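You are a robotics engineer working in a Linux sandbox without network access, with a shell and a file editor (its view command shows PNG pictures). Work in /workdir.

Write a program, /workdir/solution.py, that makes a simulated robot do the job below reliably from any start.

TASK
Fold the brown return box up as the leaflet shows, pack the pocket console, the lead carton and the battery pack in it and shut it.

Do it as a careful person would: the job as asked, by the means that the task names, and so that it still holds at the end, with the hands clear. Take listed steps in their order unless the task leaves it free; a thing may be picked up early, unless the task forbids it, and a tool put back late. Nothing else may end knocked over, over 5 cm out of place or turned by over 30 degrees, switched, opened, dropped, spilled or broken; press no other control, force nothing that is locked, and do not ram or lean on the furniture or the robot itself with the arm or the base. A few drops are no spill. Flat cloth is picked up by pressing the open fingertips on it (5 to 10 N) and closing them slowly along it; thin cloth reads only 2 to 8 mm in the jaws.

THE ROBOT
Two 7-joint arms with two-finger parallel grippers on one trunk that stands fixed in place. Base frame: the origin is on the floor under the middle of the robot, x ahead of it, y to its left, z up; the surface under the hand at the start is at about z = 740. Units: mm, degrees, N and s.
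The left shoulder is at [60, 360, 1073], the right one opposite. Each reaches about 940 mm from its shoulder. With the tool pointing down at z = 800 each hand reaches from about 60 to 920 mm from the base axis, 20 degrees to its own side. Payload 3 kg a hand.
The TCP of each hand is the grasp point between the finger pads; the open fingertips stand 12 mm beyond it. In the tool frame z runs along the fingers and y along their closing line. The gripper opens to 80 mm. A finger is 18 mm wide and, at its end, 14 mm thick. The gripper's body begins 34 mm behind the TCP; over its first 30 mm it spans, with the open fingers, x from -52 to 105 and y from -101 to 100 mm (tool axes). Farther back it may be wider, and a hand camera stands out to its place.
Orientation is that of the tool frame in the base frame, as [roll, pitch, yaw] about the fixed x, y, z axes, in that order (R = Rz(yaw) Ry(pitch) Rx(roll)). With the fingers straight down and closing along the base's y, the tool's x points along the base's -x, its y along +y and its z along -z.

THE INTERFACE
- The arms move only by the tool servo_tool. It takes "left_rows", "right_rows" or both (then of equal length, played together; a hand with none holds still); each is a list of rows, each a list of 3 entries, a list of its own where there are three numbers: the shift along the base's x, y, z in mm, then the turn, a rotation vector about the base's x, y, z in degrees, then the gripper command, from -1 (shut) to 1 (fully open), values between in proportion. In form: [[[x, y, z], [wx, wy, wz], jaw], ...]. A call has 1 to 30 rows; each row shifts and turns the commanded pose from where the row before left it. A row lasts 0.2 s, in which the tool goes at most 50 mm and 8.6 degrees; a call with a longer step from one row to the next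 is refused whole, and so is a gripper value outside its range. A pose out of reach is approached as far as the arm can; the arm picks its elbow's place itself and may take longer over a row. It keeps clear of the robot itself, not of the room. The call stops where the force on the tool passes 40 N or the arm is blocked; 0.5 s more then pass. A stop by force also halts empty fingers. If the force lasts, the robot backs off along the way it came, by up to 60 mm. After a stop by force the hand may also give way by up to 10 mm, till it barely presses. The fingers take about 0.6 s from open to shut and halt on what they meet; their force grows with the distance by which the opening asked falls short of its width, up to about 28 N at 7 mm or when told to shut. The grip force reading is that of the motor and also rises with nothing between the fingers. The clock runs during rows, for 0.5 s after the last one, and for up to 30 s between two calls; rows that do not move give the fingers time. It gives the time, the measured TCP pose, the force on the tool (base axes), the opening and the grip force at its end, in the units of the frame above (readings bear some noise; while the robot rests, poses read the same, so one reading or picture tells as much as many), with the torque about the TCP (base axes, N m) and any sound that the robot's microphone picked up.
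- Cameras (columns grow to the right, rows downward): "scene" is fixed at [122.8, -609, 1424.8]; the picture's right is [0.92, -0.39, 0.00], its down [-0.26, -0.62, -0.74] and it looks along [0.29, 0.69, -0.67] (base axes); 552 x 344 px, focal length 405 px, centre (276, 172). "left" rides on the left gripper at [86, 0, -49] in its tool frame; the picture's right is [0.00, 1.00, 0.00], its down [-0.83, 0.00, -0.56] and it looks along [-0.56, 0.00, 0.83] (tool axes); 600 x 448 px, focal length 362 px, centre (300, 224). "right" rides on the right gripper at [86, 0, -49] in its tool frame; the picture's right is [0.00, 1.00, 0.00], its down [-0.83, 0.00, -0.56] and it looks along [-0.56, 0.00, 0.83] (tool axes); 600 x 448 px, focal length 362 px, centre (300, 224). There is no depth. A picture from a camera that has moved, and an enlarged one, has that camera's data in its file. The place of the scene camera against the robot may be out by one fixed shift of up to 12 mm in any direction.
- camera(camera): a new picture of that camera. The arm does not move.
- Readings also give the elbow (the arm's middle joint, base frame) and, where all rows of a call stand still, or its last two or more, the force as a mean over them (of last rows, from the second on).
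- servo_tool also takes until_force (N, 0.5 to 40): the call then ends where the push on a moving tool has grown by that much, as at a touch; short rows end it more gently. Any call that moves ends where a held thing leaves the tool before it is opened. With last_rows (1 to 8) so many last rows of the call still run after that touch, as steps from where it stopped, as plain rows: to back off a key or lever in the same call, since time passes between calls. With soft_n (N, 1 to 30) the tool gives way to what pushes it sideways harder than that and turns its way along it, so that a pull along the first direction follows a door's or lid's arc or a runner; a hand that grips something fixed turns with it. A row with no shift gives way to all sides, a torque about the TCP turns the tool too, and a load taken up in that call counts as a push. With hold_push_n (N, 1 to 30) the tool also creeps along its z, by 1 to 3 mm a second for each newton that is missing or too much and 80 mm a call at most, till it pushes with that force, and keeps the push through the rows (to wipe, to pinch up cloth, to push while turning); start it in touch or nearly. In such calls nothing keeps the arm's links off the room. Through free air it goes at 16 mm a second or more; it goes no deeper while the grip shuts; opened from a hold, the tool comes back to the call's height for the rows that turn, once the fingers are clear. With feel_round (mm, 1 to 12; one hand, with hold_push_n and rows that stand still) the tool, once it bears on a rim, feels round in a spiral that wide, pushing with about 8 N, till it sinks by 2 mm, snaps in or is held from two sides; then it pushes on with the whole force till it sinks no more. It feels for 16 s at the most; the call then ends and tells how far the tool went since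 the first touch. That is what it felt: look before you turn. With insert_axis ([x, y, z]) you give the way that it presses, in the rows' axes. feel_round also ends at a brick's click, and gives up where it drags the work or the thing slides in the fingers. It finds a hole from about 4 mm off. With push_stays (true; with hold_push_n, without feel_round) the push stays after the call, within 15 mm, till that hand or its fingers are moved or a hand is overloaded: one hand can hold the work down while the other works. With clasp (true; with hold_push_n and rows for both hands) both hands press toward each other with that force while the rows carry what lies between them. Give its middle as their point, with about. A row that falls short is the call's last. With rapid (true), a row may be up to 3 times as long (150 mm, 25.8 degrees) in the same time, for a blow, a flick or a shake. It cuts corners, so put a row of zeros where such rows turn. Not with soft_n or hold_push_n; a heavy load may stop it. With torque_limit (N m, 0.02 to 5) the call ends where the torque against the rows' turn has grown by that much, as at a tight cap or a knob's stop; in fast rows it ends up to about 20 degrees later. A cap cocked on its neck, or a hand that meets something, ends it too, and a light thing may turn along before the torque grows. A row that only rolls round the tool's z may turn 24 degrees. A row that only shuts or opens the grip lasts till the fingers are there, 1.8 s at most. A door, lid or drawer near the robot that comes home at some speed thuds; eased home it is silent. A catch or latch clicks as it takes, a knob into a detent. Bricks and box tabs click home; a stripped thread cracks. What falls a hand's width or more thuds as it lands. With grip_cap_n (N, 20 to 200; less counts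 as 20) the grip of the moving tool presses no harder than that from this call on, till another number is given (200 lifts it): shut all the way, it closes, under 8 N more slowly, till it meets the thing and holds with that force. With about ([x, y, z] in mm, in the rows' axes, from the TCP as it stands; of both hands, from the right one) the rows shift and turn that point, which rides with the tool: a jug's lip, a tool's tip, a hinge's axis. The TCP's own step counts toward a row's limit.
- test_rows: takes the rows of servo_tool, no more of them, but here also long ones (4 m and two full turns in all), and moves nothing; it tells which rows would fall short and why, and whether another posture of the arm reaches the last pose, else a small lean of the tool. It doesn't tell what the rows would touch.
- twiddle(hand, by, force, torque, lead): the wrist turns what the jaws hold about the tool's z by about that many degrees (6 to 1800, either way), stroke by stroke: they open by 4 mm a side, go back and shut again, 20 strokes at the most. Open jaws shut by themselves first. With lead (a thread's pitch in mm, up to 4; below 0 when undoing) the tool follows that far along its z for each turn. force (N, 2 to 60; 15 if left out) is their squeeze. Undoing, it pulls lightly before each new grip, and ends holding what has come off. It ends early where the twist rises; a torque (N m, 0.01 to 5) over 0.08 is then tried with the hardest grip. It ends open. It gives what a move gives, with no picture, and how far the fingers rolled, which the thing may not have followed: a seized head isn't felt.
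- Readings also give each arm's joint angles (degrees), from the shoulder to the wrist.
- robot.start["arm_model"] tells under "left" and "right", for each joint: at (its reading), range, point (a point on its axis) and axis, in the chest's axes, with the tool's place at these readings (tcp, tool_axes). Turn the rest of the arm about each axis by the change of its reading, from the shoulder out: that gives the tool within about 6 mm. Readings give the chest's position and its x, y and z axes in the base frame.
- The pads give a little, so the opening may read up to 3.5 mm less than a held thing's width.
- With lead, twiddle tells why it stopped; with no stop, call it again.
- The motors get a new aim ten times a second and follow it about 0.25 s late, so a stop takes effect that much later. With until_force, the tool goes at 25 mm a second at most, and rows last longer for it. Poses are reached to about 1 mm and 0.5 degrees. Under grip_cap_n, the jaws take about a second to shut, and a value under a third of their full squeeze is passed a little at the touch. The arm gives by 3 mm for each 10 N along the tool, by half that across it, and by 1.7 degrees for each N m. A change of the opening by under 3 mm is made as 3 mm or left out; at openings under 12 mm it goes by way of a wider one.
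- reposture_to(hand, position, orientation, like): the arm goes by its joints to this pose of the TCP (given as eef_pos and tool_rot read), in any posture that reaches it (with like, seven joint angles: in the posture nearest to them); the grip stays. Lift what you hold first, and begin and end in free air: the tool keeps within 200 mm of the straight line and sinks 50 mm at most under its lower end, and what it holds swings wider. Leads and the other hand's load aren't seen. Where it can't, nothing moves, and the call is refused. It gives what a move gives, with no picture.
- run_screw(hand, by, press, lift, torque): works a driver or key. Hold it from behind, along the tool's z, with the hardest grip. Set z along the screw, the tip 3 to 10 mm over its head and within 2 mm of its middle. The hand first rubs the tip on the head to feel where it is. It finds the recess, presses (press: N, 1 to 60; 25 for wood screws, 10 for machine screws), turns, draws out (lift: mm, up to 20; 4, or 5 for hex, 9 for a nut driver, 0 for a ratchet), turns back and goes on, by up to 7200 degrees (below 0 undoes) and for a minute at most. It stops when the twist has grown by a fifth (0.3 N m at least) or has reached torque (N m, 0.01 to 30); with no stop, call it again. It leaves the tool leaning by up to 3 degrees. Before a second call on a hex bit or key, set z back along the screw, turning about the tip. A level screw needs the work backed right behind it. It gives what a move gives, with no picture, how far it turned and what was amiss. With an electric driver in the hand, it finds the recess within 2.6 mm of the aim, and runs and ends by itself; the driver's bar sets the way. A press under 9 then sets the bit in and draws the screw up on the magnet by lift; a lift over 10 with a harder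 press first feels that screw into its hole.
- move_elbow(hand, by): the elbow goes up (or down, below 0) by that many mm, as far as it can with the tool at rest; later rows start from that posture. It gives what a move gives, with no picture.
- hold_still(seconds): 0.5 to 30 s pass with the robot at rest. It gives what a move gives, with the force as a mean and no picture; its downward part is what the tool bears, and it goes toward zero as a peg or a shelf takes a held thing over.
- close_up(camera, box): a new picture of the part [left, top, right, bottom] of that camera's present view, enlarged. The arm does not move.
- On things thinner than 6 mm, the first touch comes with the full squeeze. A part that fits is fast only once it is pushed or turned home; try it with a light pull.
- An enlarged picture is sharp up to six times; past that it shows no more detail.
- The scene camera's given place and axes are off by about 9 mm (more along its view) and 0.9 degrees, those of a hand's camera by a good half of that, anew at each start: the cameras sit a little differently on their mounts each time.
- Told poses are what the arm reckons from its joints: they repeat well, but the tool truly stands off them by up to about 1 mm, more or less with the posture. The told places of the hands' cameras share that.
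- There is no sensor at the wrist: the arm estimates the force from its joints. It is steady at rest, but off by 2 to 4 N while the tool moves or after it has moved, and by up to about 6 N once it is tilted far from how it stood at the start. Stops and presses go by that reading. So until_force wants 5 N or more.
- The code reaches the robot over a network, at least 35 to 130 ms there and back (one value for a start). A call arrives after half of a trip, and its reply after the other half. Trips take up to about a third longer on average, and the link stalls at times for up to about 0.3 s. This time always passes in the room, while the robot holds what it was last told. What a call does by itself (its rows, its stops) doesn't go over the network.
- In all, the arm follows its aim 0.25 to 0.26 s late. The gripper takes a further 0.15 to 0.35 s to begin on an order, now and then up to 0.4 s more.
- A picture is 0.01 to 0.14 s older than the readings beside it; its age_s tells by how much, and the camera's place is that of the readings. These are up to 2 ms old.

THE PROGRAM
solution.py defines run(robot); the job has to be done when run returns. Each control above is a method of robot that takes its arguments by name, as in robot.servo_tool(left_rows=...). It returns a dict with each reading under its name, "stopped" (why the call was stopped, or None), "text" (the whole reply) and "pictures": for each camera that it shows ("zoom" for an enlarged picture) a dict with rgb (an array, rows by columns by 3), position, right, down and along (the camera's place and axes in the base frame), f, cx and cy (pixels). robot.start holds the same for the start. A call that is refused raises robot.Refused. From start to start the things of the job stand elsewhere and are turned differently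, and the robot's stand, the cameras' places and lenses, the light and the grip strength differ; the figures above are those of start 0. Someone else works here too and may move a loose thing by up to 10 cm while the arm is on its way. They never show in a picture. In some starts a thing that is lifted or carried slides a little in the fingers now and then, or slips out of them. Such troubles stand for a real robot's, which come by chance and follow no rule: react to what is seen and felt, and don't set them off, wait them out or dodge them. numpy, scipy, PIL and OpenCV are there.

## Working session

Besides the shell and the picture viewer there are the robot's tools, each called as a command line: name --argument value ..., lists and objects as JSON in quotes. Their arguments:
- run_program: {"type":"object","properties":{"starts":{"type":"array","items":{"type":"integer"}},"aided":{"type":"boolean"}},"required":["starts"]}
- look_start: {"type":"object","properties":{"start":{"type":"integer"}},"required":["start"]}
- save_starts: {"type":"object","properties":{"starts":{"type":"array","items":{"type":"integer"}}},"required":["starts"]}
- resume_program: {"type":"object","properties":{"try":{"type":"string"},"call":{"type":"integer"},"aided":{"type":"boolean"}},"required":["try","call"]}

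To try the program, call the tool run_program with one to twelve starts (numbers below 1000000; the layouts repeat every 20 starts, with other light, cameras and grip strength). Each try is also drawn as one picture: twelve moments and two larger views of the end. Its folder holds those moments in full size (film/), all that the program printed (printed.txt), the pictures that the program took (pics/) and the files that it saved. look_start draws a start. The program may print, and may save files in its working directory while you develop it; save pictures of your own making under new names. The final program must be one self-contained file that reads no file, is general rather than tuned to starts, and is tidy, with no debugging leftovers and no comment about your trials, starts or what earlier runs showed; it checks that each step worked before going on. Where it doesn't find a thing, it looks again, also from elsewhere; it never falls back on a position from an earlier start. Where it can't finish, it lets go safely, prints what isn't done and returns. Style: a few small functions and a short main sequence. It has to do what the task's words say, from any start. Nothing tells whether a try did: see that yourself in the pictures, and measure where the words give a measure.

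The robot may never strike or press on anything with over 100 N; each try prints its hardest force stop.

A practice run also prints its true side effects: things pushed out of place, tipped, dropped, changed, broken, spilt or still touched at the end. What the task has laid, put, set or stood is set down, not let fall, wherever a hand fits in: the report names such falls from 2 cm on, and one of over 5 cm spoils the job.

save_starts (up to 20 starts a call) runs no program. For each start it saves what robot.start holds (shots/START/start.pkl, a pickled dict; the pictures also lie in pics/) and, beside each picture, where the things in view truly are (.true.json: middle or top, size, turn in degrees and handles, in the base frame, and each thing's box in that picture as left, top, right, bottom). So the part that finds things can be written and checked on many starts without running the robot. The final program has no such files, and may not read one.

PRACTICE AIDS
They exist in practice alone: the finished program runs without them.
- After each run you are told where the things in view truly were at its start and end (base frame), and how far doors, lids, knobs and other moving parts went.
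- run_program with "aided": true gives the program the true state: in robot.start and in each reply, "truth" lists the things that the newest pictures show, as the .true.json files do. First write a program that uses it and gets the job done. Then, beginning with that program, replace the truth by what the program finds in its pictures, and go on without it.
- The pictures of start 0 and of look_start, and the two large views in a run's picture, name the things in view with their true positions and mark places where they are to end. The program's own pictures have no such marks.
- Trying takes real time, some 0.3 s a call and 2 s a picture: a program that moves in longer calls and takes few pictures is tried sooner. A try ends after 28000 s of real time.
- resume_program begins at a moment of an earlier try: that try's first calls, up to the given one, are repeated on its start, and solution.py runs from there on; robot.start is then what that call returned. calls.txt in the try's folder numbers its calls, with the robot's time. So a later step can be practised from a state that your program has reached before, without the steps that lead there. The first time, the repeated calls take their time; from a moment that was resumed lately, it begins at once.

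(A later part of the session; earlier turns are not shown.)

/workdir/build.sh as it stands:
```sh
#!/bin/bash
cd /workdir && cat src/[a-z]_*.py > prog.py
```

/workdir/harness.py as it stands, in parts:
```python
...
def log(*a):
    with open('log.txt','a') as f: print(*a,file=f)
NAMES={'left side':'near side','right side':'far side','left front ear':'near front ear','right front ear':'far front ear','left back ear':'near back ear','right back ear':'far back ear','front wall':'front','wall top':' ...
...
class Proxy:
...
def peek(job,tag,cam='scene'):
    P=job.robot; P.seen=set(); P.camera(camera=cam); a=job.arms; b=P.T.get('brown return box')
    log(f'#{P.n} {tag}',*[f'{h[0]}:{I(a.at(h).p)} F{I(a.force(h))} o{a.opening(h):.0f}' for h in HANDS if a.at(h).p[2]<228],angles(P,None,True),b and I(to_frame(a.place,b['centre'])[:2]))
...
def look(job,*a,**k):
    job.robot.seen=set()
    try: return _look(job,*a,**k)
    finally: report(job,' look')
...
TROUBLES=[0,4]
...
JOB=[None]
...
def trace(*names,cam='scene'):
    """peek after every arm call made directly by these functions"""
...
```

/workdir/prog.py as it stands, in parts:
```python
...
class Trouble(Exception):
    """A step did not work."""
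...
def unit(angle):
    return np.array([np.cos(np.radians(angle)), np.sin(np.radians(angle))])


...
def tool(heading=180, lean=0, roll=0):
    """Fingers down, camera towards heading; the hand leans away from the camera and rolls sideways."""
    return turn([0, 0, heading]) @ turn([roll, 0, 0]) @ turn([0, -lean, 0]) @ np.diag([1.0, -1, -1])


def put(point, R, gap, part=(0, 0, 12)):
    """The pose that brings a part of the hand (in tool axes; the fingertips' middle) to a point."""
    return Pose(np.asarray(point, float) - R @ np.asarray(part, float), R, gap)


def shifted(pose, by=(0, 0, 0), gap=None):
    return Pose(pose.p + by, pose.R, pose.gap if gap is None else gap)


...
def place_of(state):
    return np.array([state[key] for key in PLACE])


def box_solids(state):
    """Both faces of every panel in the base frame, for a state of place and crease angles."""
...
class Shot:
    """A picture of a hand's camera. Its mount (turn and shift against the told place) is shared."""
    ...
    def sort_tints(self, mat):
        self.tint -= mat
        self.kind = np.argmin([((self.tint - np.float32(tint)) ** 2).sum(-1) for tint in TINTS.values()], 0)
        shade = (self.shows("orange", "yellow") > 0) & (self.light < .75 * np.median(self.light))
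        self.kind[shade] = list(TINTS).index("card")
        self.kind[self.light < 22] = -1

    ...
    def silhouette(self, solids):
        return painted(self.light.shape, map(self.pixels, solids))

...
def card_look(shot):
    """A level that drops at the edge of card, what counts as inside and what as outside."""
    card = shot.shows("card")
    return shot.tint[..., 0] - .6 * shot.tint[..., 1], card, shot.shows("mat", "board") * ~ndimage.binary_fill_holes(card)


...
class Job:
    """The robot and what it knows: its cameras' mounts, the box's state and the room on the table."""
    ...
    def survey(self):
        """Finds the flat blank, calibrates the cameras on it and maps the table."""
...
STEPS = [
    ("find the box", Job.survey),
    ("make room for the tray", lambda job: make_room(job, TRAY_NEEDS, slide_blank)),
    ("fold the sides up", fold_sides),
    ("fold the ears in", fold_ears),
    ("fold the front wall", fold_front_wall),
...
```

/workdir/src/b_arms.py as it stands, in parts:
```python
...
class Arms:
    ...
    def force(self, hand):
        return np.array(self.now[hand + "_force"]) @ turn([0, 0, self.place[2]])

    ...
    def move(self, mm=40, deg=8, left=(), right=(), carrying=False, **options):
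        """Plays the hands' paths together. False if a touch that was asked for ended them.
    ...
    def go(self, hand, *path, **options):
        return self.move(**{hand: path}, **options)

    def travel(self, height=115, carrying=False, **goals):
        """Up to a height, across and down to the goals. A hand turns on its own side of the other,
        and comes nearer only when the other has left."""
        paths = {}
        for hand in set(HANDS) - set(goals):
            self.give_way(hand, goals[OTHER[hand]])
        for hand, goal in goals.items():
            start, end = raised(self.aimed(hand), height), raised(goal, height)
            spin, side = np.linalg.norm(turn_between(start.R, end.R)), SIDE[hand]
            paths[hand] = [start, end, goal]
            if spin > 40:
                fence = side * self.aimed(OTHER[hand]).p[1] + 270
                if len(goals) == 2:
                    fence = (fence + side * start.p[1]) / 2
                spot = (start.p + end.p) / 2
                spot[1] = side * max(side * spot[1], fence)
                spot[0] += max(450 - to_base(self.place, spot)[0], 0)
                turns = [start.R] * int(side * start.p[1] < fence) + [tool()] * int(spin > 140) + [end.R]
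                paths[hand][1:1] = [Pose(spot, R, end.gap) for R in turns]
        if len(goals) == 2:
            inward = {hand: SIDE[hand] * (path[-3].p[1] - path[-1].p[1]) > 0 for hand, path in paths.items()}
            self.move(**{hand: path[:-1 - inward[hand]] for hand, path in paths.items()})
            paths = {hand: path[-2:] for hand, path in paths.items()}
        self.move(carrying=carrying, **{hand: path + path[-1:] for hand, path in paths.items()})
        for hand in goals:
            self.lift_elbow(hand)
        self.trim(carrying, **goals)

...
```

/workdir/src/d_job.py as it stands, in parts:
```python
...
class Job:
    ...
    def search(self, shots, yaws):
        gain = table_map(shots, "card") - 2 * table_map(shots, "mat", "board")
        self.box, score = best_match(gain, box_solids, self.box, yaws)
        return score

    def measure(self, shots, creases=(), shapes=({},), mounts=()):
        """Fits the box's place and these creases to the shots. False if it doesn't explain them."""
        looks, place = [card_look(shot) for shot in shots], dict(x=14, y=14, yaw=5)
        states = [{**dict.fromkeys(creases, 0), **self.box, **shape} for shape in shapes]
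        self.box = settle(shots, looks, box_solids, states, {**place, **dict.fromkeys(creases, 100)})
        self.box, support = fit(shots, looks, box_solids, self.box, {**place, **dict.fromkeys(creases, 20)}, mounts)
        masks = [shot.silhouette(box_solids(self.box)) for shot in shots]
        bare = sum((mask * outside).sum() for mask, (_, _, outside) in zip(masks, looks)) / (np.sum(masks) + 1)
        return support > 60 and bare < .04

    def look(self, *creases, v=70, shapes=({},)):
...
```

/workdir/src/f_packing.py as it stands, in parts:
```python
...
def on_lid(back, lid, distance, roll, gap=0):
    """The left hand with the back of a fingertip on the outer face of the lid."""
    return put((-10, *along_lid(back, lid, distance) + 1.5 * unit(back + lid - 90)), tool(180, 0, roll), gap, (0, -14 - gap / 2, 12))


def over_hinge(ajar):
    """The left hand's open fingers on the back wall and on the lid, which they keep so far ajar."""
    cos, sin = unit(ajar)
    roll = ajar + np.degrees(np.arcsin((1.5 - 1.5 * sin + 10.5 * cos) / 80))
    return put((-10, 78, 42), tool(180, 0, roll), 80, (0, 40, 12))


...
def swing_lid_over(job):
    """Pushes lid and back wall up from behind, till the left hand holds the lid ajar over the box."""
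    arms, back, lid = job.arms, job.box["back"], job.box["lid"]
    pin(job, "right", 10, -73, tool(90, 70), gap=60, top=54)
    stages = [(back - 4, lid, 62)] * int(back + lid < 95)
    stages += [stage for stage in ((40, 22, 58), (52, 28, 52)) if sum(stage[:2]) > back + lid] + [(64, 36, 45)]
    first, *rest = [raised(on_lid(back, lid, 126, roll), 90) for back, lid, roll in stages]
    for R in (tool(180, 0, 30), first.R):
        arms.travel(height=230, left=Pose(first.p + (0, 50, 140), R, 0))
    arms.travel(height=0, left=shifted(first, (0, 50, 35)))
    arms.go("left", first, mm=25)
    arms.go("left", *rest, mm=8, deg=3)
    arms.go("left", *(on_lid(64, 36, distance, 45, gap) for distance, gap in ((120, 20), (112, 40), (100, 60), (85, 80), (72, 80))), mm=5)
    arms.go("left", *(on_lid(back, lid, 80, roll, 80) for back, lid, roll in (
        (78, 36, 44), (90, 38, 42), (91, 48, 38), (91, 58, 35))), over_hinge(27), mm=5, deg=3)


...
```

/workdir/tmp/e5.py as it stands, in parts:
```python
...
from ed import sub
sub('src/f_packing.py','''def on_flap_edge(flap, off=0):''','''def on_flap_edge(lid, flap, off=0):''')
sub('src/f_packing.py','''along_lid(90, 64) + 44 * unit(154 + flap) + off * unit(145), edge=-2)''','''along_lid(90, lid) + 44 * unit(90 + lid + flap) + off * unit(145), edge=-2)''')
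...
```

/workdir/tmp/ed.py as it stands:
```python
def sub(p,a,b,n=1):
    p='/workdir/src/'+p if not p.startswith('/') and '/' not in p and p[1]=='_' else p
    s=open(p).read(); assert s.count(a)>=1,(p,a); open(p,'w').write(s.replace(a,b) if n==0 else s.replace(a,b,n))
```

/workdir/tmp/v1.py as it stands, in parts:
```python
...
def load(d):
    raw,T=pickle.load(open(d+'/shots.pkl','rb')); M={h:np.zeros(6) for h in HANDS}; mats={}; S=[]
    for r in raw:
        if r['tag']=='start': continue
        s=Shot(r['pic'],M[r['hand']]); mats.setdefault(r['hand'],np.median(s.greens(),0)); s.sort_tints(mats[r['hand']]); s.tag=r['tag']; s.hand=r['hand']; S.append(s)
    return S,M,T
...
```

View /workdir/tmp/m.png

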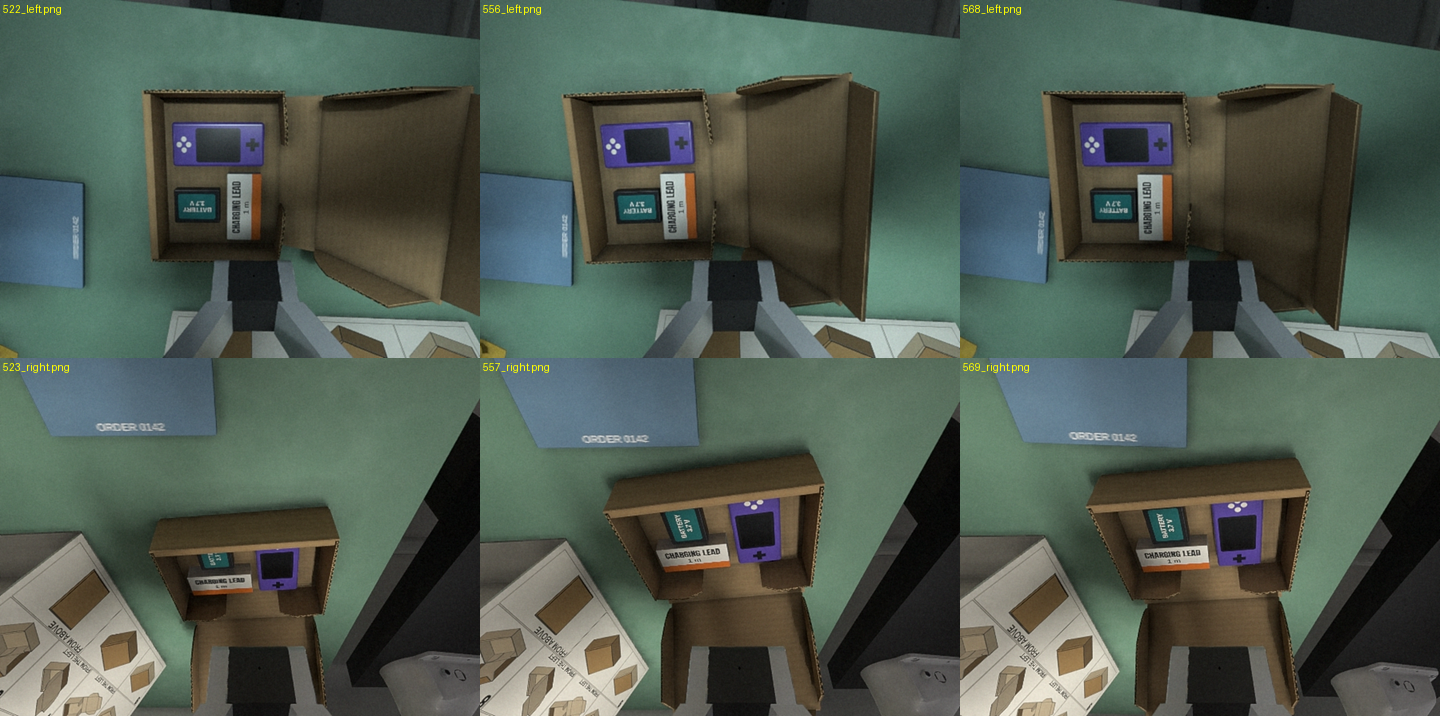

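```bash
cd /workdir && sed -n 1,60p src/c_seeing.py; cat runs/115_start74/pics/522_left.json; ls runs/115_start74/pics | grep png | head -16 | tr '\n' ' '; grep -n "def " dev.py
```

```text
# ---------------------------------------------------------------- seeing

# log(R / G) and log(B / G), less those of the green mat
TINTS = {"mat": (0, 0), "grey": (.24, .12), "card": (.44, -.16), "board": (.01, .3), "purple": (.38, .8),
         "orange": (.83, -.62), "teal": (-.45, .14), "yellow": (.42, -.8), "red": (1, -.05)}
CELL = 3.0
GRID = np.stack(np.meshgrid(np.arange(60, 1020, CELL), np.arange(-720, 960, CELL)), -1)


def sample(image, pixels):
    x, y = np.moveaxis(pixels.astype("f4"), -1, 0)
    return cv2.remap(image.astype("f4"), np.atleast_2d(x), np.atleast_2d(y), cv2.INTER_LINEAR)


def painted(shape, outlines):
    mask = np.zeros(shape, "u1")
    for outline in outlines:
        hull = cv2.convexHull(np.clip(outline, -5e3, 5e3).reshape(-1, 2).astype("f4"))
        cv2.fillConvexPoly(mask, np.round(hull * 8).astype("i4"), 1, shift=3)
    return mask


class Shot:
    """A picture of a hand's camera. Its mount (turn and shift against the told place) is shared."""

    def __init__(self, picture, mount):
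        self.picture, self.mount = picture, mount
        self.axes = np.array([picture[key] for key in ("right", "down", "along")]).T
        rgb = cv2.GaussianBlur(picture["rgb"].astype("f4"), (0, 0), .8) + 4
        self.light, self.tint = rgb.max(-1), np.log(rgb[..., [0, 2]] / rgb[..., 1:2])

    def greens(self):
        return self.tint[(self.tint.sum(-1) < -.22) & (self.light > 35)]

    def sort_tints(self, mat):
        self.tint -= mat
        self.kind = np.argmin([((self.tint - np.float32(tint)) ** 2).sum(-1) for tint in TINTS.values()], 0)
        shade = (self.shows("orange", "yellow") > 0) & (self.light < .75 * np.median(self.light))
        self.kind[shade] = list(TINTS).index("card")
        self.kind[self.light < 22] = -1

    def shows(self, *kinds):
        return np.isin(self.kind, [list(TINTS).index(kind) for kind in kinds]).astype("f4")

    def pixels(self, points):
        seen = ((points - self.picture["position"]) @ self.axes - self.mount[3:]) @ turn(self.mount[:3])
        centre = np.array([self.picture["cx"], self.picture["cy"]]) - .5
        return self.picture["f"] * seen[..., :2] / np.maximum(seen[..., 2:], 20) + centre

    def from_above(self, image, height=0):
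        return sample(image, self.pixels(np.dstack([GRID, np.full(GRID.shape[:2], TABLE + height)])))

    def silhouette(self, solids):
        return painted(self.light.shape, map(self.pixels, solids))

    def rim(self, solids):
        """Points along the outline of the solids: their weights on the corners, pixels and normals."""
        corners = self.pixels(np.concatenate([solid.reshape(-1, 3) for solid in solids]))
        weights, normals, first = [], [], 0
        for solid in solids:
{"position": [377.3, -12.0, 1104.9], "right": [-0.0971, 0.9953, 0.0023], "down": [0.9794, 0.0952, 0.1786], "along": [0.1775, 0.0197, -0.984], "f": 361.6, "cx": 300.0, "cy": 224.0, "age_s": 0.035}000_left.png 000_right.png 000_scene.png 003_left.png 004_right.png 008_left.png 009_right.png 014_left.png 017_left.png 019_left.png 023_left.png 024_right.png 034_left.png 035_right.png 046_left.png 047_right.png 5:def rot(ax,a): return Rot.from_euler(ax,a,degrees=True).as_matrix()
6:def Rx(a): return rot('x',a)
7:def Ry(a): return rot('y',a)
8:def Rz(a): return rot('z',a)
9:def R_of(rpy): return Rot.from_euler('xyz', rpy, degrees=True).as_matrix()
10:def rv(R): return Rot.from_matrix(R).as_rotvec(degrees=True)
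13:def log(*a):
16:    def __init__(s,robot):
19:    def note(s,st):
22:    def pose(s,h): return np.array(s.st[h+'_eef_pos']),R_of(s.st[h+'_tool_rot'])
23:    def frame(s):
25:    def W(s,p): return s.c+s.B@np.array(p,float)
26:    def L(s,p): return s.B.T@(np.array(p)-s.c)
27:    def angles(s):
30:    def call(s,**kw):
45:    def hold(s,t=0.5): s.n+=1; s.st=s.r.hold_still(seconds=t); s.note(s.st)
46:    def pic(s,cam):
48:    def rows(s,h,pts,mm,deg):
56:    def go(s,h,pts,mm=30,deg=6,**kw):
61:    def gob(s,h,pts,**kw): return s.go(h,[(s.W(p[0]),s.B@p[1],*p[2:]) for p in pts],**kw)
62:    def show(s,tag='',hs=('left','right')):
65:def cs(a): return np.cos(np.radians(a)),np.sin(np.radians(a))
66:def tool(cam,lean=0,roll=0):
69:def TP(tip,R,off=(-9,0,12),jaw=None):
72:def both(b,paths,mm=30,deg=6,**kw):
85:def touch(b,h,depth=15):
88:def press(b,h,d=7): p,R=b.cmd[h]; b.go(h,[(p-[0,0,d],R)],mm=2)
89:def joints(b): log('   J',b.st['left_joint angles'],b.st['right_joint angles'])
91:def mv(b,mm=30,deg=6,kw={},**paths):
99:def here(b,h,dz=0,jaw=None):
102:def pin(b,h,u,v,R,jaw=1,z=3,d=7,up=60):
104:def unpin(b,h,up=70): mv(b,mm=20,**{h:[here(b,h,up)]})
106:    def __init__(s,at,out,L,R,gap=0):
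110:    def pad(s):
112:    def P(s,r,z): return TP(s.at+s.e*r+[0,0,z],s.R,s.off,s.jaw)
113:    def edge(s,a,d): c,n=cs(a); return s.P((s.L-d)*c+1.3*n,1.5+(s.L-d)*n-1.3*c)
114:    def tip(s,a):
118:    def arc(s,a,d): c,n=cs(a); return s.P((s.L-d)*c+1.5*n,1.5+(s.L-d)*n-1.5*c)
119:def F(b,h): return b.B.T@np.array(b.st[h+'_force'])
120:def lift(b,h,f,top=40,end=60,cam=None,want=6.5):
136:def ear_pose(su,sv,a,jaw,dz=0,lean=2):
140:def ear(b,h,su,sv,peak=142,wait=4,cam='scene',a0=-12):
148:def roll_front(b,U=-15,pinned=False):
150:    def A(v,z,roll,w,u=U): return TP((u,v,z),tool(180,0,-roll),(0,w/2+14,12),w/40-1)
151:    def B(v,z,roll,w,u=U): return TP((u,v,z),tool(180,0,-roll),(0,-w/2,12),w/40-1)
152:    def arc(a,r,roll=0,w=36): c,n=cs(a); return A(-76.5-r*c,r*n,roll,w)
165:def chain(bw,lid,fl=None,s=143,r=20):
170:def flap_pose(bw,lid,roll,jaw,r=30,u=0):
177:def mv(b,mm=30,deg=6,kw={},**paths):
```

```bash
cd /workdir && cat >> harness.py <<'E'

def rebuild(run):
    """The survey's results, from the saved pictures of an unaided try; saved as a pickle beside them."""
    import glob, types
    from PIL import Image
    files=[f for f in sorted(glob.glob(f'/workdir/runs/{run}/pics/*.png')) if '/000_' not in f]
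    start=pickle.load(open('/workdir/runs/113_start34/job0.pkl','rb'))['start']
    class Fake:
        Refused=Exception
        def camera(s,camera):
            f=files.pop(0); assert camera in f,(camera,f)
            pic={k:np.array(v) for k,v in json.load(open(f[:-4]+'.json')).items()}; pic['rgb']=np.array(Image.open(f).convert('RGB'))
            return {'pictures':{camera:pic}}
    fake=Fake(); fake.start=start; job=Job(fake); job.arms.travel=job.arms.untwist=lambda *a,**k:None
    job.survey()
    pickle.dump({**{a:b for a,b in job.__dict__.items() if a not in('robot','arms')},'start':start},open(f'/workdir/runs/{run}/base.pkl','wb'))
    return job
FOLDED={'near side':89.5,'far side':89.5,'front':89.5,'top':88,'inner':92,**{f'{a} {b} ear':85 for a in('near','far') for b in('front','back')}}
def take_up(robot,run,n,box,first,last=99,before=None):
    """Resumes an unaided try: box is the state (place from the truth)."""
    saved=pickle.load(open(f'/workdir/runs/{run}/base.pkl','rb')); P=Proxy(robot,n); P.start={**saved.pop('start'),**P.start}
    r=P.hold_still(seconds=.5); P.start={**P.start,**r}; P.camera(camera='scene'); P.camera(camera='left'); P.camera(camera='right')
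    job=Job(P); job.__dict__.update(saved); b=P.T['brown return box']
    job.box={'x':b['centre'][0],'y':b['centre'][1],'yaw':b['yaw'],**box}; job.arms.place=place_of(job.box)
    for k,v in NAMES.items():
        if 'brown return box '+k in P.T and v in box: job.box[v]=P.T['brown return box '+k]['now']
    JOB[0]=job; log('box',{k:round(v) for k,v in job.box.items()})
    if before: before(job)
    for k,(name,step) in list(enumerate(STEPS))[first:last]:
        log(f'== {k} {name} from call {P.n}')
        try: step(job)
        except (Trouble,robot.Refused) as e: log('FAILED',e); return job
        except SystemExit: peek(job,'gave up'); return job
    log(f'== end at call {P.n}'); return job
E
cd tmp && python3 -c "
import sys; sys.path.insert(0,'/workdir')
from harness import *
j=rebuild('115_start74'); print(j.box,j.mounts)
"; cd .. ; cat > solution.py <<'E'
import sys; sys.path.insert(0,'/workdir')
from harness import *
def run(robot):
    TROUBLES[1]=2
    def before(job):
        job.look('back','lid','flap',v=30)
        trace('swing_lid_over','pin','tuck_flap')
    take_up(robot,'115_start74',467,{**FOLDED,'back':30,'lid':18,'flap':35,'near wing':90,'far wing':90},10,before=before)
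E
```

```text
{'x': np.float64(445.1218317928093), 'y': np.float64(68.54844258842881), 'yaw': np.float64(26.69552842877213)} {'left': array([-0.5,  0. , -0.2, -4.9,  1.7, -6.8]), 'right': array([-0.2, -0.5, -0. , -3.7, -1. , 10. ])}
```

resume_program --try "115_start74" --call 467 --aided true

```text
start 74: the program ran to its end; ended at 1088 s after 72 calls; force stops 4, the hardest at 74 N; side effects: parcel roll is still touched; picture: runs/116_start74/film.png
truly, at the start (base frame, mm): brown return box middle [445.0, 69.0, 741.0], turned 27.0 degrees; pocket console middle [549.0, -270.0, 757.0], turned -177.0 degrees; brown return box inside top [444.0, 71.0, 743.0], turned 27.0 degrees; lead carton middle [549.0, -360.0, 758.0], turned 176.0 degrees; battery pack middle [549.0, -445.0, 756.0], turned -174.0 degrees; brown return box front wall middle [491.0, -22.0, 741.0], turned to -0.0 degrees (shut 90.0, open 0.0); brown return box right side middle [554.0, 124.0, 741.0], turned to 0.0 degrees (shut 90.0, open 0.0); brown return box wall top middle [504.0, -48.0, 741.0], turned to -0.0 degrees (shut 90.0, open 0.0); brown return box back wall middle [399.0, 161.0, 741.0], turned to -0.0 degrees (shut 90.0, open 0.0); brown return box right front ear middle [600.0, 32.0, 741.0], turned to -0.0 degrees (shut 90.0, open 0.0); brown return box inner wall middle [517.0, -73.0, 741.0], turned to -0.0 degrees (shut 90.0, open 0.0); brown return box right back ear middle [508.0, 215.0, 741.0], turned to 0.0 degrees (shut 90.0, open 0.0); brown return box left side middle [336.0, 14.0, 741.0], turned to 0.0 degrees (shut 90.0, open 0.0); brown return box left front ear middle [382.0, -77.0, 741.0], turned to -0.0 degrees (shut 90.0, open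 0.0); box leaflet middle [731.0, 131.0, 873.0], turned -87.0 degrees; brown return box left back ear middle [290.0, 105.0, 741.0], turned to 0.0 degrees (shut 90.0, open 0.0)
truly, at the end (base frame, mm): brown return box middle [463.0, -165.0, 741.0], turned 6.0 degrees; pocket console middle [423.0, -161.0, 752.0], turned -85.0 degrees; brown return box inside top [463.0, -163.0, 743.0], turned 6.0 degrees; lead carton middle [498.0, -119.0, 753.0], turned -176.0 degrees; battery pack middle [502.0, -175.0, 751.0], turned -85.0 degrees; brown return box wall top middle [470.0, -238.0, 792.0], turned to 94.3 degrees (shut 90.0, open 0.0); brown return box inner wall middle [470.0, -234.0, 767.0], turned to 84.9 degrees (shut 90.0, open 0.0); brown return box front wall middle [471.0, -242.0, 767.0], turned to 89.5 degrees (shut 90.0, open 0.0); brown return box right side middle [559.0, -155.0, 767.0], turned to 89.8 degrees (shut 90.0, open 0.0); brown return box right back ear middle [523.0, -83.0, 767.0], turned to 84.4 degrees (shut 90.0, open 0.0); brown return box left front ear middle [403.0, -245.0, 767.0], turned to 89.6 degrees (shut 90.0, open 0.0); brown return box left side middle [367.0, -175.0, 767.0], turned to 89.8 degrees (shut 90.0, open 0.0); brown return box left back ear middle [387.0, -96.0, 767.0], turned to 84.4 degrees (shut 90.0, open 0.0); brown return box back wall middle [453.0, -66.0, 754.0], turned to 28.1 degrees (shut 90.0, open 0.0); brown return box lid middle [448.0, -18.0, 832.0], turned to 40.3 degrees (shut 90.0, open 0.0); brown return box lid flap middle [446.0, 5.0, 919.0], turned to 29.7 degrees (shut 90.0, open 0.0)
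truly, parts that move: brown return box front wall turns from 90 (shut) to 0 (open) degrees: -0 at the start, -0.5 to 90.5 on the way, 89.5 at the end; brown return box right side turns from 90 (shut) to 0 (open) degrees: 0 at the start, 0 to 154.1 on the way, 89.8 at the end; brown return box wall top turns from 90 (shut) to 0 (open) degrees: -0 at the start, -0.2 to 95.3 on the way, 94.3 at the end; brown return box back wall turns from 90 (shut) to 0 (open) degrees: -0 at the start, -1.6 to 60.4 on the way, 28.1 at the end; brown return box right front ear turns from 90 (shut) to 0 (open) degrees: -0 at the start, -56.6 to 144.8 on the way, 89.6 at the end; brown return box inner wall turns from 90 (shut) to 0 (open) degrees: -0 at the start, -0 to 106 on the way, 84.9 at the end; brown return box right back ear turns from 90 (shut) to 0 (open) degrees: 0 at the start, -54.4 to 144.9 on the way, 84.4 at the end; brown return box left side turns from 90 (shut) to 0 (open) degrees: 0 at the start, 0 to 148.3 on the way, 89.8 at the end
```

```bash
cd /workdir && cat runs/116_start74/log.txt | cut -c1-200; grep -l "parcel roll" shots/*/pics/*.true.json | head -30 | tr '\n' ' '; python3 - <<'E'
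import json,glob
seen={}
for f in sorted(glob.glob('/workdir/shots/*/pics/*.true.json')):
    d=json.load(open(f))
    d=d if isinstance(d,list) else d.get('things',d)
    for t in d:
        if not t['name'].startswith('brown'): seen.setdefault(t['name'],set()).add(f.split('/')[3])
print({k:len(v) for k,v in seen.items()})
E
```

```text
box {'x': 444, 'y': -36, 'yaw': 5, 'near side': 90, 'far side': 90, 'front': 89, 'top': 90, 'inner': 89, 'near front ear': 90, 'near back ear': 84, 'far front ear': 90, 'far back ear': 84, 'back': 30,
#475 (444,-36,6) ns=89 front=89 top=90 inner=89 lid=29 nw=92 fw=90 flap=30(37)
== 10 shut the lid from call 475
#481 pin:662 r:(11,-81,72) F(-0,-2,0) o60 fs=89 back=27 (0,0)
#485 swing_lid_over:1130 r:(12,-81,66) F(1,-1,19) o60  (0,0)
#488 swing_lid_over:1130 r:(12,-82,66) F(0,-2,19) o60  (0,0)
#490 swing_lid_over:1131 l:(-10,273,145) F(3,-3,3) o0 r:(12,-82,66) F(1,-1,18) o60  (0,0)
#492 swing_lid_over:1132 l:(-10,221,110) F(2,-2,1) o0 r:(12,-81,66) F(1,-2,19) o60  (0,0)
#494 swing_lid_over:1133 l:(-10,96,171) F(2,-1,2) o0 r:(11,-81,66) F(0,-2,19) o60 back=51 lid=54 (0,0)
#496 swing_lid_over:1134 l:(-10,134,90) F(2,-1,4) o80 r:(12,-81,66) F(1,-2,18) o60 nbe=86 fbe=86 back=48 lid=60 (0,0)
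 #497 MOVED  console (8,-49,0)
 #497 MOVED d carton (8,-51,0)
 #497 MOVED ery pack (8,-48,0)
#498 swing_lid_over:1135 l:(-9,55,83) F(1,13,21) o80 r:(11,-85,60) F(1,-8,-3) o60 nbe=94 fbe=95 back=59 (4,-61)
#500 tuck_flap:1141 l:(-9,53,83) F(2,9,22) o80 r:(11,-83,73) F(1,-2,-0) o60 nbe=97 fbe=99 (4,-61)
 #501 MOVED  console (2,-20,0)
 #501 MOVED d carton (1,-18,0)
 #501 MOVED ery pack (2,-18,0)
#502 tuck_flap:1142 l:(-12,50,75) F(2,-0,4) o80 r:(10,-115,129) F(-0,-1,-0) o60 nbe=87 fbe=88 back=55 lid=64 (5,-79)
 #503 MOVED  console (2,-11,0)
 #503 MOVED d carton (3,-12,0)
 #503 MOVED ery pack (3,-11,0)
#504 tuck_flap:1143 l:(-11,52,74) F(1,2,2) o80 r:(10,-73,88) F(1,-4,2) o60 back=46 flap=46 (5,-92)
 #505 MOVED  console (1,-5,0)
 #505 MOVED d carton (0,-5,0)
 #505 MOVED ery pack (0,-5,0)
#506 tuck_flap:1145 l:(-11,49,73) F(1,2,5) o80 r:(10,-76,79) F(-1,-2,2) o60 fbe=86 back=40 lid=73 flap=50 (6,-98)
#508 tuck_flap:1145 l:(-10,47,75) F(0,8,12) o80 r:(10,-78,71) F(-1,-2,2) o60 nbe=90 fbe=90 lid=76 flap=57 (6,-98)
#510 tuck_flap:1145 l:(-10,46,77) F(-2,11,19) o80 r:(10,-80,69) F(0,-1,2) o60 nbe=94 fbe=93 flap=61 (6,-99)
#512 tuck_flap:1146 l:(-10,46,77) F(-1,9,19) o80 r:(10,-125,89) F(-0,-1,-0) o60 nbe=96 flap=30 (6,-100)
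 #513 MOVED  console (1,-7,0)
 #513 MOVED d carton (0,-5,0)
 #513 MOVED ery pack (0,-6,0)
 #513 l:JOLT42 <shut:1177/press_lid:1150>
 #514 MOVED  console (1,-21,0)
 #514 MOVED d carton (3,-22,0)
 #514 MOVED ery pack (1,-22,0)
#523 (453,-91,7) err[-8.6 71.3  0.6] back=30(46) lid=41(57)
 #525 r:JOLT74 <shut:1173/swing_lid_over:1125/pin:662>
PRINT Looking again: a move was stopped: stopped in row 30 (right hand): the force on the tool p
 #530 MOVED er board (7,-27,0)
 #530 NUDGED r board (7,-27,0) <shut:1171/let_go:1212>
#535 err[-8.1 76.8 -0.1] top=94(90) inner=85(89)
 #538 r:JOLT58 <shut:1173/swing_lid_over:1125/pin:662>
PRINT Looking again: a move was stopped: stopped in row 2 (right hand): the force on the tool pa
#539 gave up r:(9,-80,83) F(-0,-1,4) o60  (1,-78)
{'pocket console': 20, 'lead carton': 20, 'battery pack': 20, 'box leaflet': 7, 'order board': 19, 'yellow cloth': 8, 'red power lead': 6, 'red power plug': 2}
```

View /workdir/runs/116_start74/film.png

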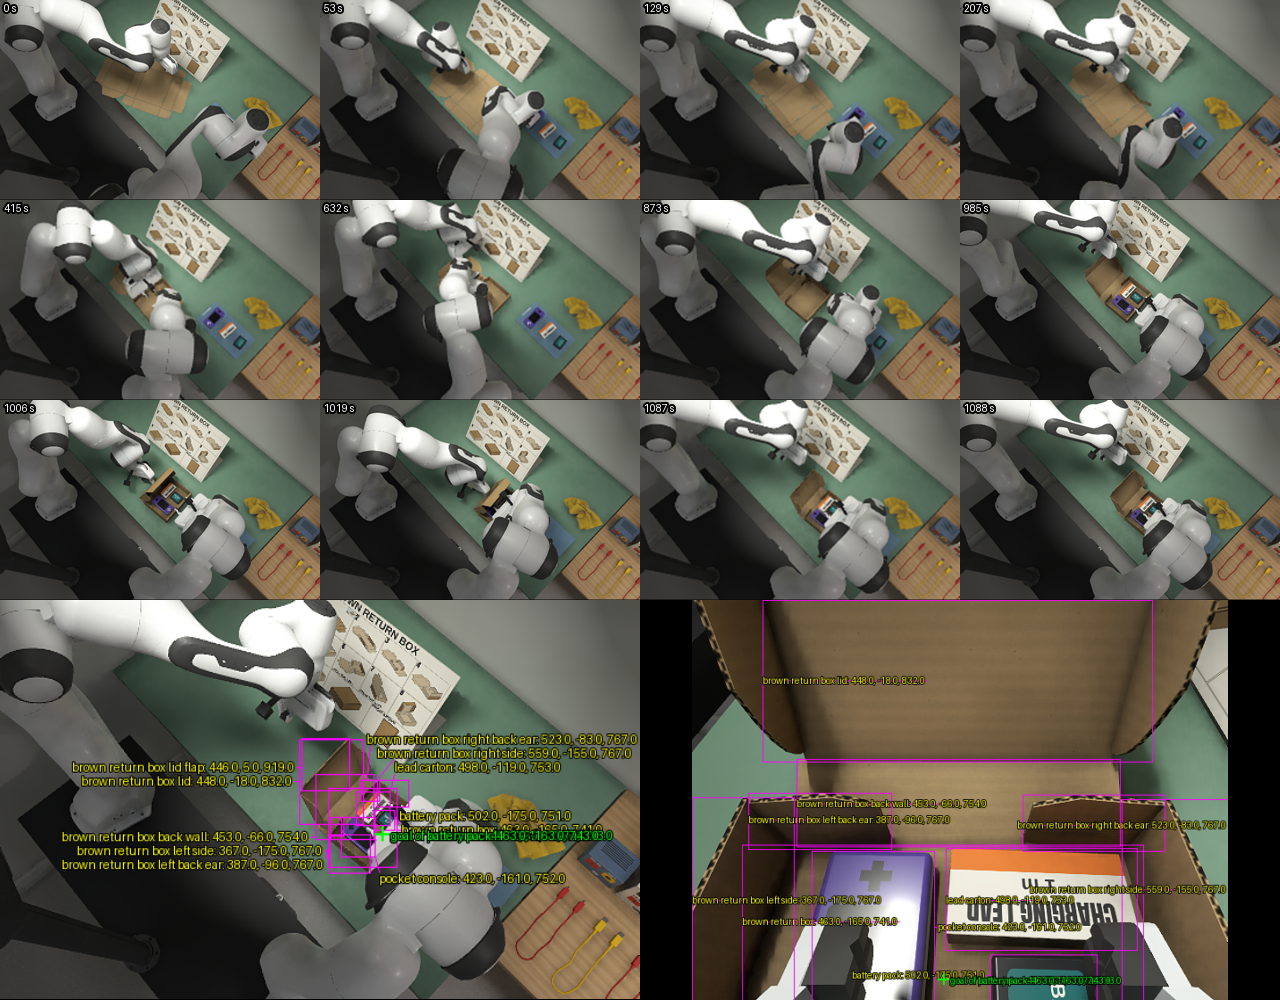

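```bash
cd /workdir && sed -n 60,170p src/c_seeing.py; ls runs/116_start74/pics | grep png | tail -22 | tr '\n' ' '
```

```text
        for solid in solids:
            own = corners[first:first + solid.size // 3].astype("f4")
            hull = first + cv2.convexHull(own, returnPoints=False)[:, 0]
            first += len(own)
            for a, b in zip(hull, np.roll(hull, -1)):
                along = corners[b] - corners[a]
                length = np.linalg.norm(along)
                for t in np.arange(3, min(length, 1500) - 2, 5) / max(length, 1):
                    weights.append(np.bincount([a, b], [1 - t, t], len(corners)))
                    normals.append([along[1] / length, -along[0] / length])
        weights, normals = np.reshape(weights, (-1, len(corners))), np.reshape(normals, (-1, 2))
        pixels = self.pixels(weights @ np.concatenate([solid.reshape(-1, 3) for solid in solids]))
        keep = ((pixels > 6) & (pixels < np.array(self.light.shape[::-1]) - 7)).all(1)
        if keep.any():
            keep &= sample(self.silhouette(solids), pixels[:, None] + normals[:, None] * [[2.5], [5]]).max(1) < .3
        return weights[keep], pixels[keep], normals[keep]

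    def edges(self, solids, look, span):
        """The edges found within span pixels of that outline: weights, pixels and normals."""
        weights, pixels, normals = self.rim(solids)
        if not len(pixels):
            return weights, pixels, normals
        steps = np.arange(-span - 3, span + 3.1, .5)
        lines = pixels[:, None] + normals[:, None] * steps[:, None]
        level, inside, outside = (sample(image, lines) for image in look)
        drop = (level[:, 4:-8] - level[:, 8:-4]) * (inside[:, :-12] > .6) * (outside[:, 12:] > .6)
        best = np.argmax(drop * np.exp(-(steps[6:-6] / span) ** 2 / 2), 1)
        near = np.maximum(drop - drop[np.arange(len(best)), best, None] / 2, 0) * (abs(np.arange(drop.shape[1]) - best[:, None]) < 6)
        found = near.max(1) > .07
        offsets = near[found] @ steps[6:-6] / near[found].sum(1)
        return weights[found], pixels[found] + normals[found] * offsets[:, None], normals[found]


def view(target, heading=180, tilt=10, distance=370, gap=0):
    """The pose in which the hand's camera looks at a target, tilted from straight down."""
    R = tool(heading, 34 - tilt)
    return put(np.array(target) - distance * R @ [-.56, 0, .83], R, gap, (86, 0, -49))


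def table_map(shots, *kinds, height=0):
    return np.max([shot.from_above(shot.shows(*kinds), height) for shot in shots], 0)


def card_look(shot):
    """A level that drops at the edge of card, what counts as inside and what as outside."""
    card = shot.shows("card")
    return shot.tint[..., 0] - .6 * shot.tint[..., 1], card, shot.shows("mat", "board") * ~ndimage.binary_fill_holes(card)


def settle(shots, looks, solids_of, states, ranges):
    """Coarse fit: takes the likeliest state and tries each entry over its range for the best silhouette."""
    gains = [inside - outside for _, inside, outside in looks]

    def cover(trial):
        solids = solids_of(trial)
        return sum(float((shot.silhouette(solids) * gain).sum()) for shot, gain in zip(shots, gains))

    state = max(states, key=cover)
    for scale in (1, .25):
        for key, reach in ranges.items():
            values = state[key] + np.linspace(-1, 1, 9 if key in PLACE else 21) * reach * scale
            trials = [dict(state, **{key: value}) for value in (values if key in PLACE else np.unique(values.clip(0, 115)))]
            state = max(trials, key=lambda trial: cover(trial) - 30 * abs(trial[key] - state[key]) / reach)
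    return state


def fit(shots, looks, solids_of, state, ranges, mounts=()):
    """Fine fit of the state, and of the camera mounts if given, to the edges in the shots."""
    keys = list(ranges)
    start = np.concatenate([[state[key] for key in keys], *(0 * mount for mount in mounts)])
    slack = np.concatenate([list(ranges.values()), *([.3, .3, .3, 2, 2, 2] for _ in mounts)])
    values = np.concatenate([start[:len(keys)], *mounts])
    limit = slack * np.where(np.arange(len(slack)) < len(keys), 1, 20)

    def solids_at(values):
        for mount, part in zip(mounts, values[len(keys):].reshape(-1, 6)):
            mount[:] = part
        return solids_of(dict(state, **dict(zip(keys, values))))

    def misses(values):
        corners = np.concatenate([solid.reshape(-1, 3) for solid in solids_at(values)])
        return np.concatenate([((shot.pixels(weights @ corners) - pixels) * normals).sum(1)
                               for shot, (weights, pixels, normals) in zip(shots, edges)] + [(values - start) / slack])

    for span in (14, 7, 4, 3):
        edges = [shot.edges(solids_at(values), look, span) for shot, look in zip(shots, looks)]
        values = optimize.least_squares(misses, values, loss="cauchy", f_scale=span / 5, x_scale=slack, max_nfev=8,
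                                        bounds=(start - limit, start + limit)).x
    support = np.sum(abs(misses(values)[:-len(values)]) < 1.5)
    return dict(state, **dict(zip(keys, values))), support


def best_match(gain, solids_of, state, yaws):
    """The state, moved to the place where the solids' footprint gathers most of a map of gains."""
    results = []
    for yaw in yaws:
        outlines = [solid[..., :2] / CELL for solid in solids_of(dict(state, x=0, y=0, yaw=yaw))]
        radius = int(max(abs(outline).max() for outline in outlines)) + 2
        template = painted((2 * radius + 1,) * 2, [outline + radius for outline in outlines]).astype("f4")
        scores = cv2.filter2D(gain, -1, template, borderType=cv2.BORDER_CONSTANT)
        cell = np.unravel_index(scores.argmax(), scores.shape)
        results.append((scores[cell] / template.sum(), *GRID[cell], yaw))
    score, *place = max(results)
    return dict(state, **dict(zip(PLACE, place))), score


531_left.png 532_right.png 538_scene.png 542_scene.png 545_scene.png 547_scene.png 549_scene.png 551_scene.png 553_scene.png 555_scene.png 557_scene.png 559_scene.png 561_scene.png 563_scene.png 565_scene.png 567_scene.png 569_scene.png 579_left.png 580_right.png 591_left.png 592_right.png 597_scene.png 
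```

```bash
cd /workdir && cat > tmp/spare.py <<'E'
import sys,glob,json,pickle; sys.path.insert(0,'/workdir')
from prog import *
from PIL import Image
def load(f,S):
    hand='left' if 'left' in f else 'right'
    pic={k:np.array(v) for k,v in json.load(open(f[:-4]+'.json')).items()}; pic['rgb']=np.array(Image.open(f).convert('RGB'))
    s=Shot(pic,S['mounts'][hand]); s.sort_tints(S['mats'][hand]); return s
def stats(shots,box):
    out=[]
    for shot in shots:
        _,card,outside=card_look(shot); mask=shot.silhouette(box_solids(box))
        labels,_=ndimage.label(ndimage.binary_opening(card,iterations=2))
        joined=np.isin(labels,labels[(mask>0)&(labels>0)])
        spare=joined&~ndimage.binary_dilation(mask,iterations=5)
        out.append((mask.sum(),(mask*outside).sum(),spare.sum()))
    out=np.array(out,float); return out[:,1].sum()/out[:,0].sum(),out[:,2].sum()/out[:,0].sum(),out[:,2]/(out[:,0]+1)
if __name__=='__main__':
  for d in sorted(glob.glob('/workdir/runs/11[23]_*')):
    cams=[int(l.split()[0]) for l in open(d+'/calls.txt') if l.split()[0].isdigit() and l.split()[-1]=='camera']
    files=[f for f in sorted(glob.glob(d+'/pics/*.png')) if '/000_' not in f]
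    if len(cams)!=len(files): print(d,len(cams),len(files)); continue
    line=[]
    for k in range(2,12):
        try: S=pickle.load(open(f'{d}/job{k}.pkl','rb'))
        except Exception: break
        i=max(j for j,c in enumerate(cams) if c<=S['n'])
        b,s,each=stats([load(f,S) for f in files[i-1:i+1]],S['box']); line.append(f'{100*b:.0f}/{100*each[0]:.0f},{100*each[1]:.0f}')
    print(d[-2:],' '.join(line))
  S=pickle.load(open('/workdir/runs/115_start74/base.pkl','rb'))
  from harness import FOLDED
  shots=[load(f'/workdir/runs/116_start74/pics/{n}.png',S) for n in('579_left','580_right')]
  for box in (dict(x=453,y=-91,yaw=7,back=46,lid=57),dict(x=462,y=-163,yaw=6,back=30,lid=41)):
    print(stats(shots,{**FOLDED,'flap':37,'near wing':90,'far wing':90,**box}))
E
python3 tmp/spare.py
```

```text
20 0/0,0 2/1,3 0/0,0 1/0,0 2/0,0 1/0,0 1/0,0 1/0,0 2/0,0 2/0,0
23 0/0,0 2/1,3 1/0,0 1/0,0 1/0,0 0/0,0 1/0,0 1/0,0 1/0,0 3/0,0
24 1/0,0 2/1,3 1/0,0 1/0,0 1/0,0 1/0,0 1/0,0 1/0,0 1/0,0 2/0,0
27 0/0,0 2/0,2 1/0,0 1/0,0 1/0,0 1/0,0 1/0,0 1/0,0 1/0,0 2/0,0
28 0/0,0 2/1,2 0/0,0 1/0,0 1/0,0 1/0,0 1/0,0 1/0,0 1/0,0 2/0,0
32 1/0,0 2/1,2 1/0,0 1/0,0 1/0,0 1/0,0 1/0,0 1/0,0 1/0,0 1/0,0
42 0/0,0 2/0,3 0/0,0 1/0,0 1/0,0 1/0,0 1/0,0 1/0,0 1/0,0 2/0,0
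59 1/0,0 2/0,3 1/0,0 1/0,0 1/0,0 1/0,0 1/0,0 1/0,0 1/0,0 2/0,0
25 1/0,0 2/0,3 0/0,0
26 0/0,0 2/1,3 0/0,0 1/0,0 1/0,0 0/0,0 1/0,0 1/0,0 1/0,0
29 1/0,0 2/1,3 1/0,0 1/0,0 1/0,0 1/0,0 1/0,0 1/0,0 1/0,0 2/0,0
30 1/0,0 2/0,3 1/0,0 1/0,0 1/0,0 1/0,0 1/0,0 1/0,0 1/0,0 2/0,0
31 0/0,0 2/0,2 0/0,0 1/0,0 1/0,0 1/0,0 1/0,0 1/0,0 1/0,0 2/0,0
33 0/0,0 2/1,2 0/0,0 1/0,0 1/0,0 1/0,0 2/0,0 1/0,0 1/0,0 3/0,0
34 0/0,0 2/1,3 1/0,0 1/0,0 1/0,0 1/0,0 1/0,0 1/0,0 1/0,0 2/0,0
35 0/0,0 2/0,2 0/0,0 1/0,0 1/0,0 1/0,0 1/0,0 1/0,0 1/0,0 2/0,0
41 1/0,0 2/0,2 1/0,0 1/0,0 1/0,0 1/0,0 2/0,0 1/0,0 1/0,0 2/0,0
56 1/0,0 2/1,2 1/0,0 1/0,0 1/0,0 1/0,0 1/0,0 1/0,0 1/0,0 2/0,0
57 1/0,0 2/1,3 1/0,0 1/0,0 1/0,0 1/0,0 1/0,0 1/0,0 1/0,0 2/0,0
58 0/0,0 2/1,2 0/0,0 1/0,0 1/0,0 1/0,0 1/0,0 1/0,0 1/0,0 2/0,0
(np.float64(0.021482241839458016), np.float64(0.30689386163005544), array([0.3, 0.3]))
(np.float64(0.01147659497560094), np.float64(0.006590758479426471), array([0., 0.]))
```

```bash
cd /workdir && python3 - <<'E'
import sys; sys.path.insert(0,'tmp')
from ed import sub
sub('src/c_seeing.py','''def settle(shots''','''def mismatch(mask, look):
    """Counts a silhouette's pixels, those that show bare table, and those of its card that lie outside it."""
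    _, card, outside = look
    labels, _ = ndimage.label(ndimage.binary_opening(card, iterations=2))
    joined = np.isin(labels, labels[(mask > 0) & (labels > 0)])
    return mask.sum(), (mask * outside).sum(), (joined & ~ndimage.binary_dilation(mask, iterations=5)).sum()


def settle(shots''')
sub('src/d_job.py','''        masks = [shot.silhouette(box_solids(self.box)) for shot in shots]
        bare = sum((mask * outside).sum() for mask, (_, _, outside) in zip(masks, looks)) / (np.sum(masks) + 1)
        return support > 60 and bare < .04
''','''        solids = box_solids(self.box)
        area, bare, spare = np.sum([mismatch(shot.silhouette(solids), look) for shot, look in zip(shots, looks)], 0)
        return support > 60 and bare < .05 * area and spare < .12 * area
''')
sub('src/b_arms.py','''        self.move(carrying=carrying, **{hand: path + path[-1:] for hand, path in paths.items()})
''','''        for path in paths.values():  # short rows, for a soft landing
            path[-1:] = [shifted(path[-1], (0, 0, over)) for over in (60, 45, 30, 15) if path[-1].p[2] + over < height] + path[-1:] * 2
        self.move(carrying=carrying, **paths)
''')
sub('src/f_packing.py','''def over_hinge(ajar):
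    """The left hand's open fingers on the back wall and on the lid, which they keep so far ajar."""
    cos, sin = unit(ajar)
    roll = ajar + np.degrees(np.arcsin((1.5 - 1.5 * sin + 10.5 * cos) / 80))
    return put((-10, 78, 42), tool(180, 0, roll), 80, (0, 40, 12))
''','''def from_behind(v, z, roll):
    """The open left hand, pointing at the box, with the tip of its lower finger at (v, z)."""
    return put((-10, v, z), tool(180, 0, roll), 80, (0, 40, 12))


def over_hinge(ajar):
    """The left hand's open fingers on the back wall and on the lid, which they keep so far ajar."""
    cos, sin = unit(ajar)
    return from_behind(78, 42, ajar + np.degrees(np.arcsin((1.5 - 1.5 * sin + 10.5 * cos) / 80)))
''')
sub('src/f_packing.py','''    """Pushes lid and back wall up from behind, till the left hand holds the lid ajar over the box."""
''','''    """Pushes the lid upright from behind, then the back wall, till the left hand holds the lid ajar over the box."""
''')
sub('src/f_packing.py','''((40, 22, 58), (52, 28, 52)) if sum(stage[:2]) > back + lid] + [(64, 36, 45)]''','''((40, 22, 58), (50, 27, 56)) if sum(stage[:2]) > back + lid] + [(58, 32, 54)]''')
sub('src/f_packing.py','''    arms.go("left", *(on_lid(64, 36, distance, 45, gap) for distance, gap in ((120, 20), (112, 40), (100, 60), (85, 80), (72, 80))), mm=5)
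    arms.go("left", *(on_lid(back, lid, 80, roll, 80) for back, lid, roll in (
        (78, 36, 44), (90, 38, 42), (91, 48, 38), (91, 58, 35))), over_hinge(27), mm=5, deg=3)
''','''    arms.go("left", *(on_lid(58, 32, *stage) for stage in ((122, 58, 20), (116, 63, 40), (108, 68, 60), (98, 74, 80))), mm=5, deg=2)
    arms.go("left", from_behind(100, 52.5, 74), from_behind(87, 51, 72), from_behind(80, 45, 66), mm=4, deg=2)
    arms.go("left", *map(over_hinge, (55, 45, 35, 27)), mm=5, deg=3)
    if arms.force("right")[2] < held - 12:
        raise Trouble("the box has slid from under the right hand")
''')
sub('src/f_packing.py','''    stages = [(back - 4, lid, 62)]''','''    held = arms.force("right")[2]
    stages = [(back - 4, lid, 62)]''')
E
./build.sh; cat > tmp/t_look.py <<'E'
import sys; sys.path.insert(0,'/workdir'); sys.path.insert(0,'/workdir/tmp')
from spare import *
import harness, prog, time
from harness import FOLDED
S=pickle.load(open('/workdir/runs/115_start74/base.pkl','rb'))
shapes = [{}] + [dict(back=back, lid=lid, flap=flap) for back, lid, flap in ((89, 91, 88), (52, 52, 30))]
for run,pair in (('116_start74',('579_left','580_right')),('115_start74',('556_left','557_right'))):
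    shots=[load(f'/workdir/runs/{run}/pics/{n}.png',S) for n in pair]
    job=Job.__new__(Job); job.box={**FOLDED,'flap':37,'near wing':90,'far wing':90,'x':444,'y':-36,'yaw':6,'back':30,'lid':29}
    show=lambda:{k:round(job.box[k]) for k in('x','y','yaw','back','lid','flap')}
    print(job.measure(shots,('back','lid'),shapes),show())
    for i in range(2):
        print(job.search(shots[:1],job.box['yaw']+np.arange(-40,41,4)),show())
        print(job.measure(shots,('back','lid'),shapes),show())
_m=prog.mismatch; acc=[]
def mm(*a):
    r=_m(*a); acc.append(r); return r
prog.mismatch=mm
for d in sorted(glob.glob('/workdir/runs/11[25]_*')):
    acc.clear(); harness.rebuild(d.split('/')[-1]); a=np.array(acc,float); n=(len(a)-5)//2; a=a[n:].sum(0); print(d[-2:],f'{a[1]/a[0]:.3f} {a[2]/a[0]:.3f}',end=' | ')
E
cd tmp; python3 t_look.py; cd ..; cat > solution.py <<'E'
import sys; sys.path.insert(0,'/workdir')
from harness import *
def run(robot):
    TROUBLES[1]=2
    def before(job):
        job.look('back','lid','flap',v=30)
        trace('swing_lid_over','tuck_flap')
    take_up(robot,'115_start74',467,{**FOLDED,'back':30,'lid':18,'flap':35,'near wing':90,'far wing':90},10,before=before)
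E
```

```text
False {'x': 450, 'y': -67, 'yaw': 8, 'back': 42, 'lid': 73, 'flap': 88}
0.7482399 {'x': 456, 'y': -90, 'yaw': 8, 'back': 42, 'lid': 73, 'flap': 88}
False {'x': 454, 'y': -96, 'yaw': 7, 'back': 35, 'lid': 69, 'flap': 30}
0.7401417 {'x': 456, 'y': -93, 'yaw': 7, 'back': 35, 'lid': 69, 'flap': 30}
False {'x': 454, 'y': -96, 'yaw': 7, 'back': 34, 'lid': 71, 'flap': 30}
False {'x': 443, 'y': -38, 'yaw': 8, 'back': 28, 'lid': 60, 'flap': 30}
0.9980409 {'x': 438, 'y': 45, 'yaw': 4, 'back': 28, 'lid': 60, 'flap': 30}
False {'x': 434, 'y': 21, 'yaw': 8, 'back': 43, 'lid': 67, 'flap': 88}
0.9997533 {'x': 432, 'y': 60, 'yaw': 8, 'back': 43, 'lid': 67, 'flap': 88}
False {'x': 429, 'y': 52, 'yaw': 8, 'back': 62, 'lid': 56, 'flap': 88}
20 0.004 0.000 | 23 0.005 0.000 | 24 0.005 0.000 | 27 0.004 0.000 | 28 0.004 0.000 | 32 0.006 0.000 | 42 0.005 0.000 | 59 0.006 0.000 | 60 0.005 0.000 | 61 0.003 0.000 | 62 0.005 0.000 | 63 0.007 0.000 | 65 0.005 0.000 | 66 0.004 0.000 | 70 0.005 0.000 | 74 0.004 0.000 | 76 0.005 0.000 | 77 0.005 0.000 | 
```

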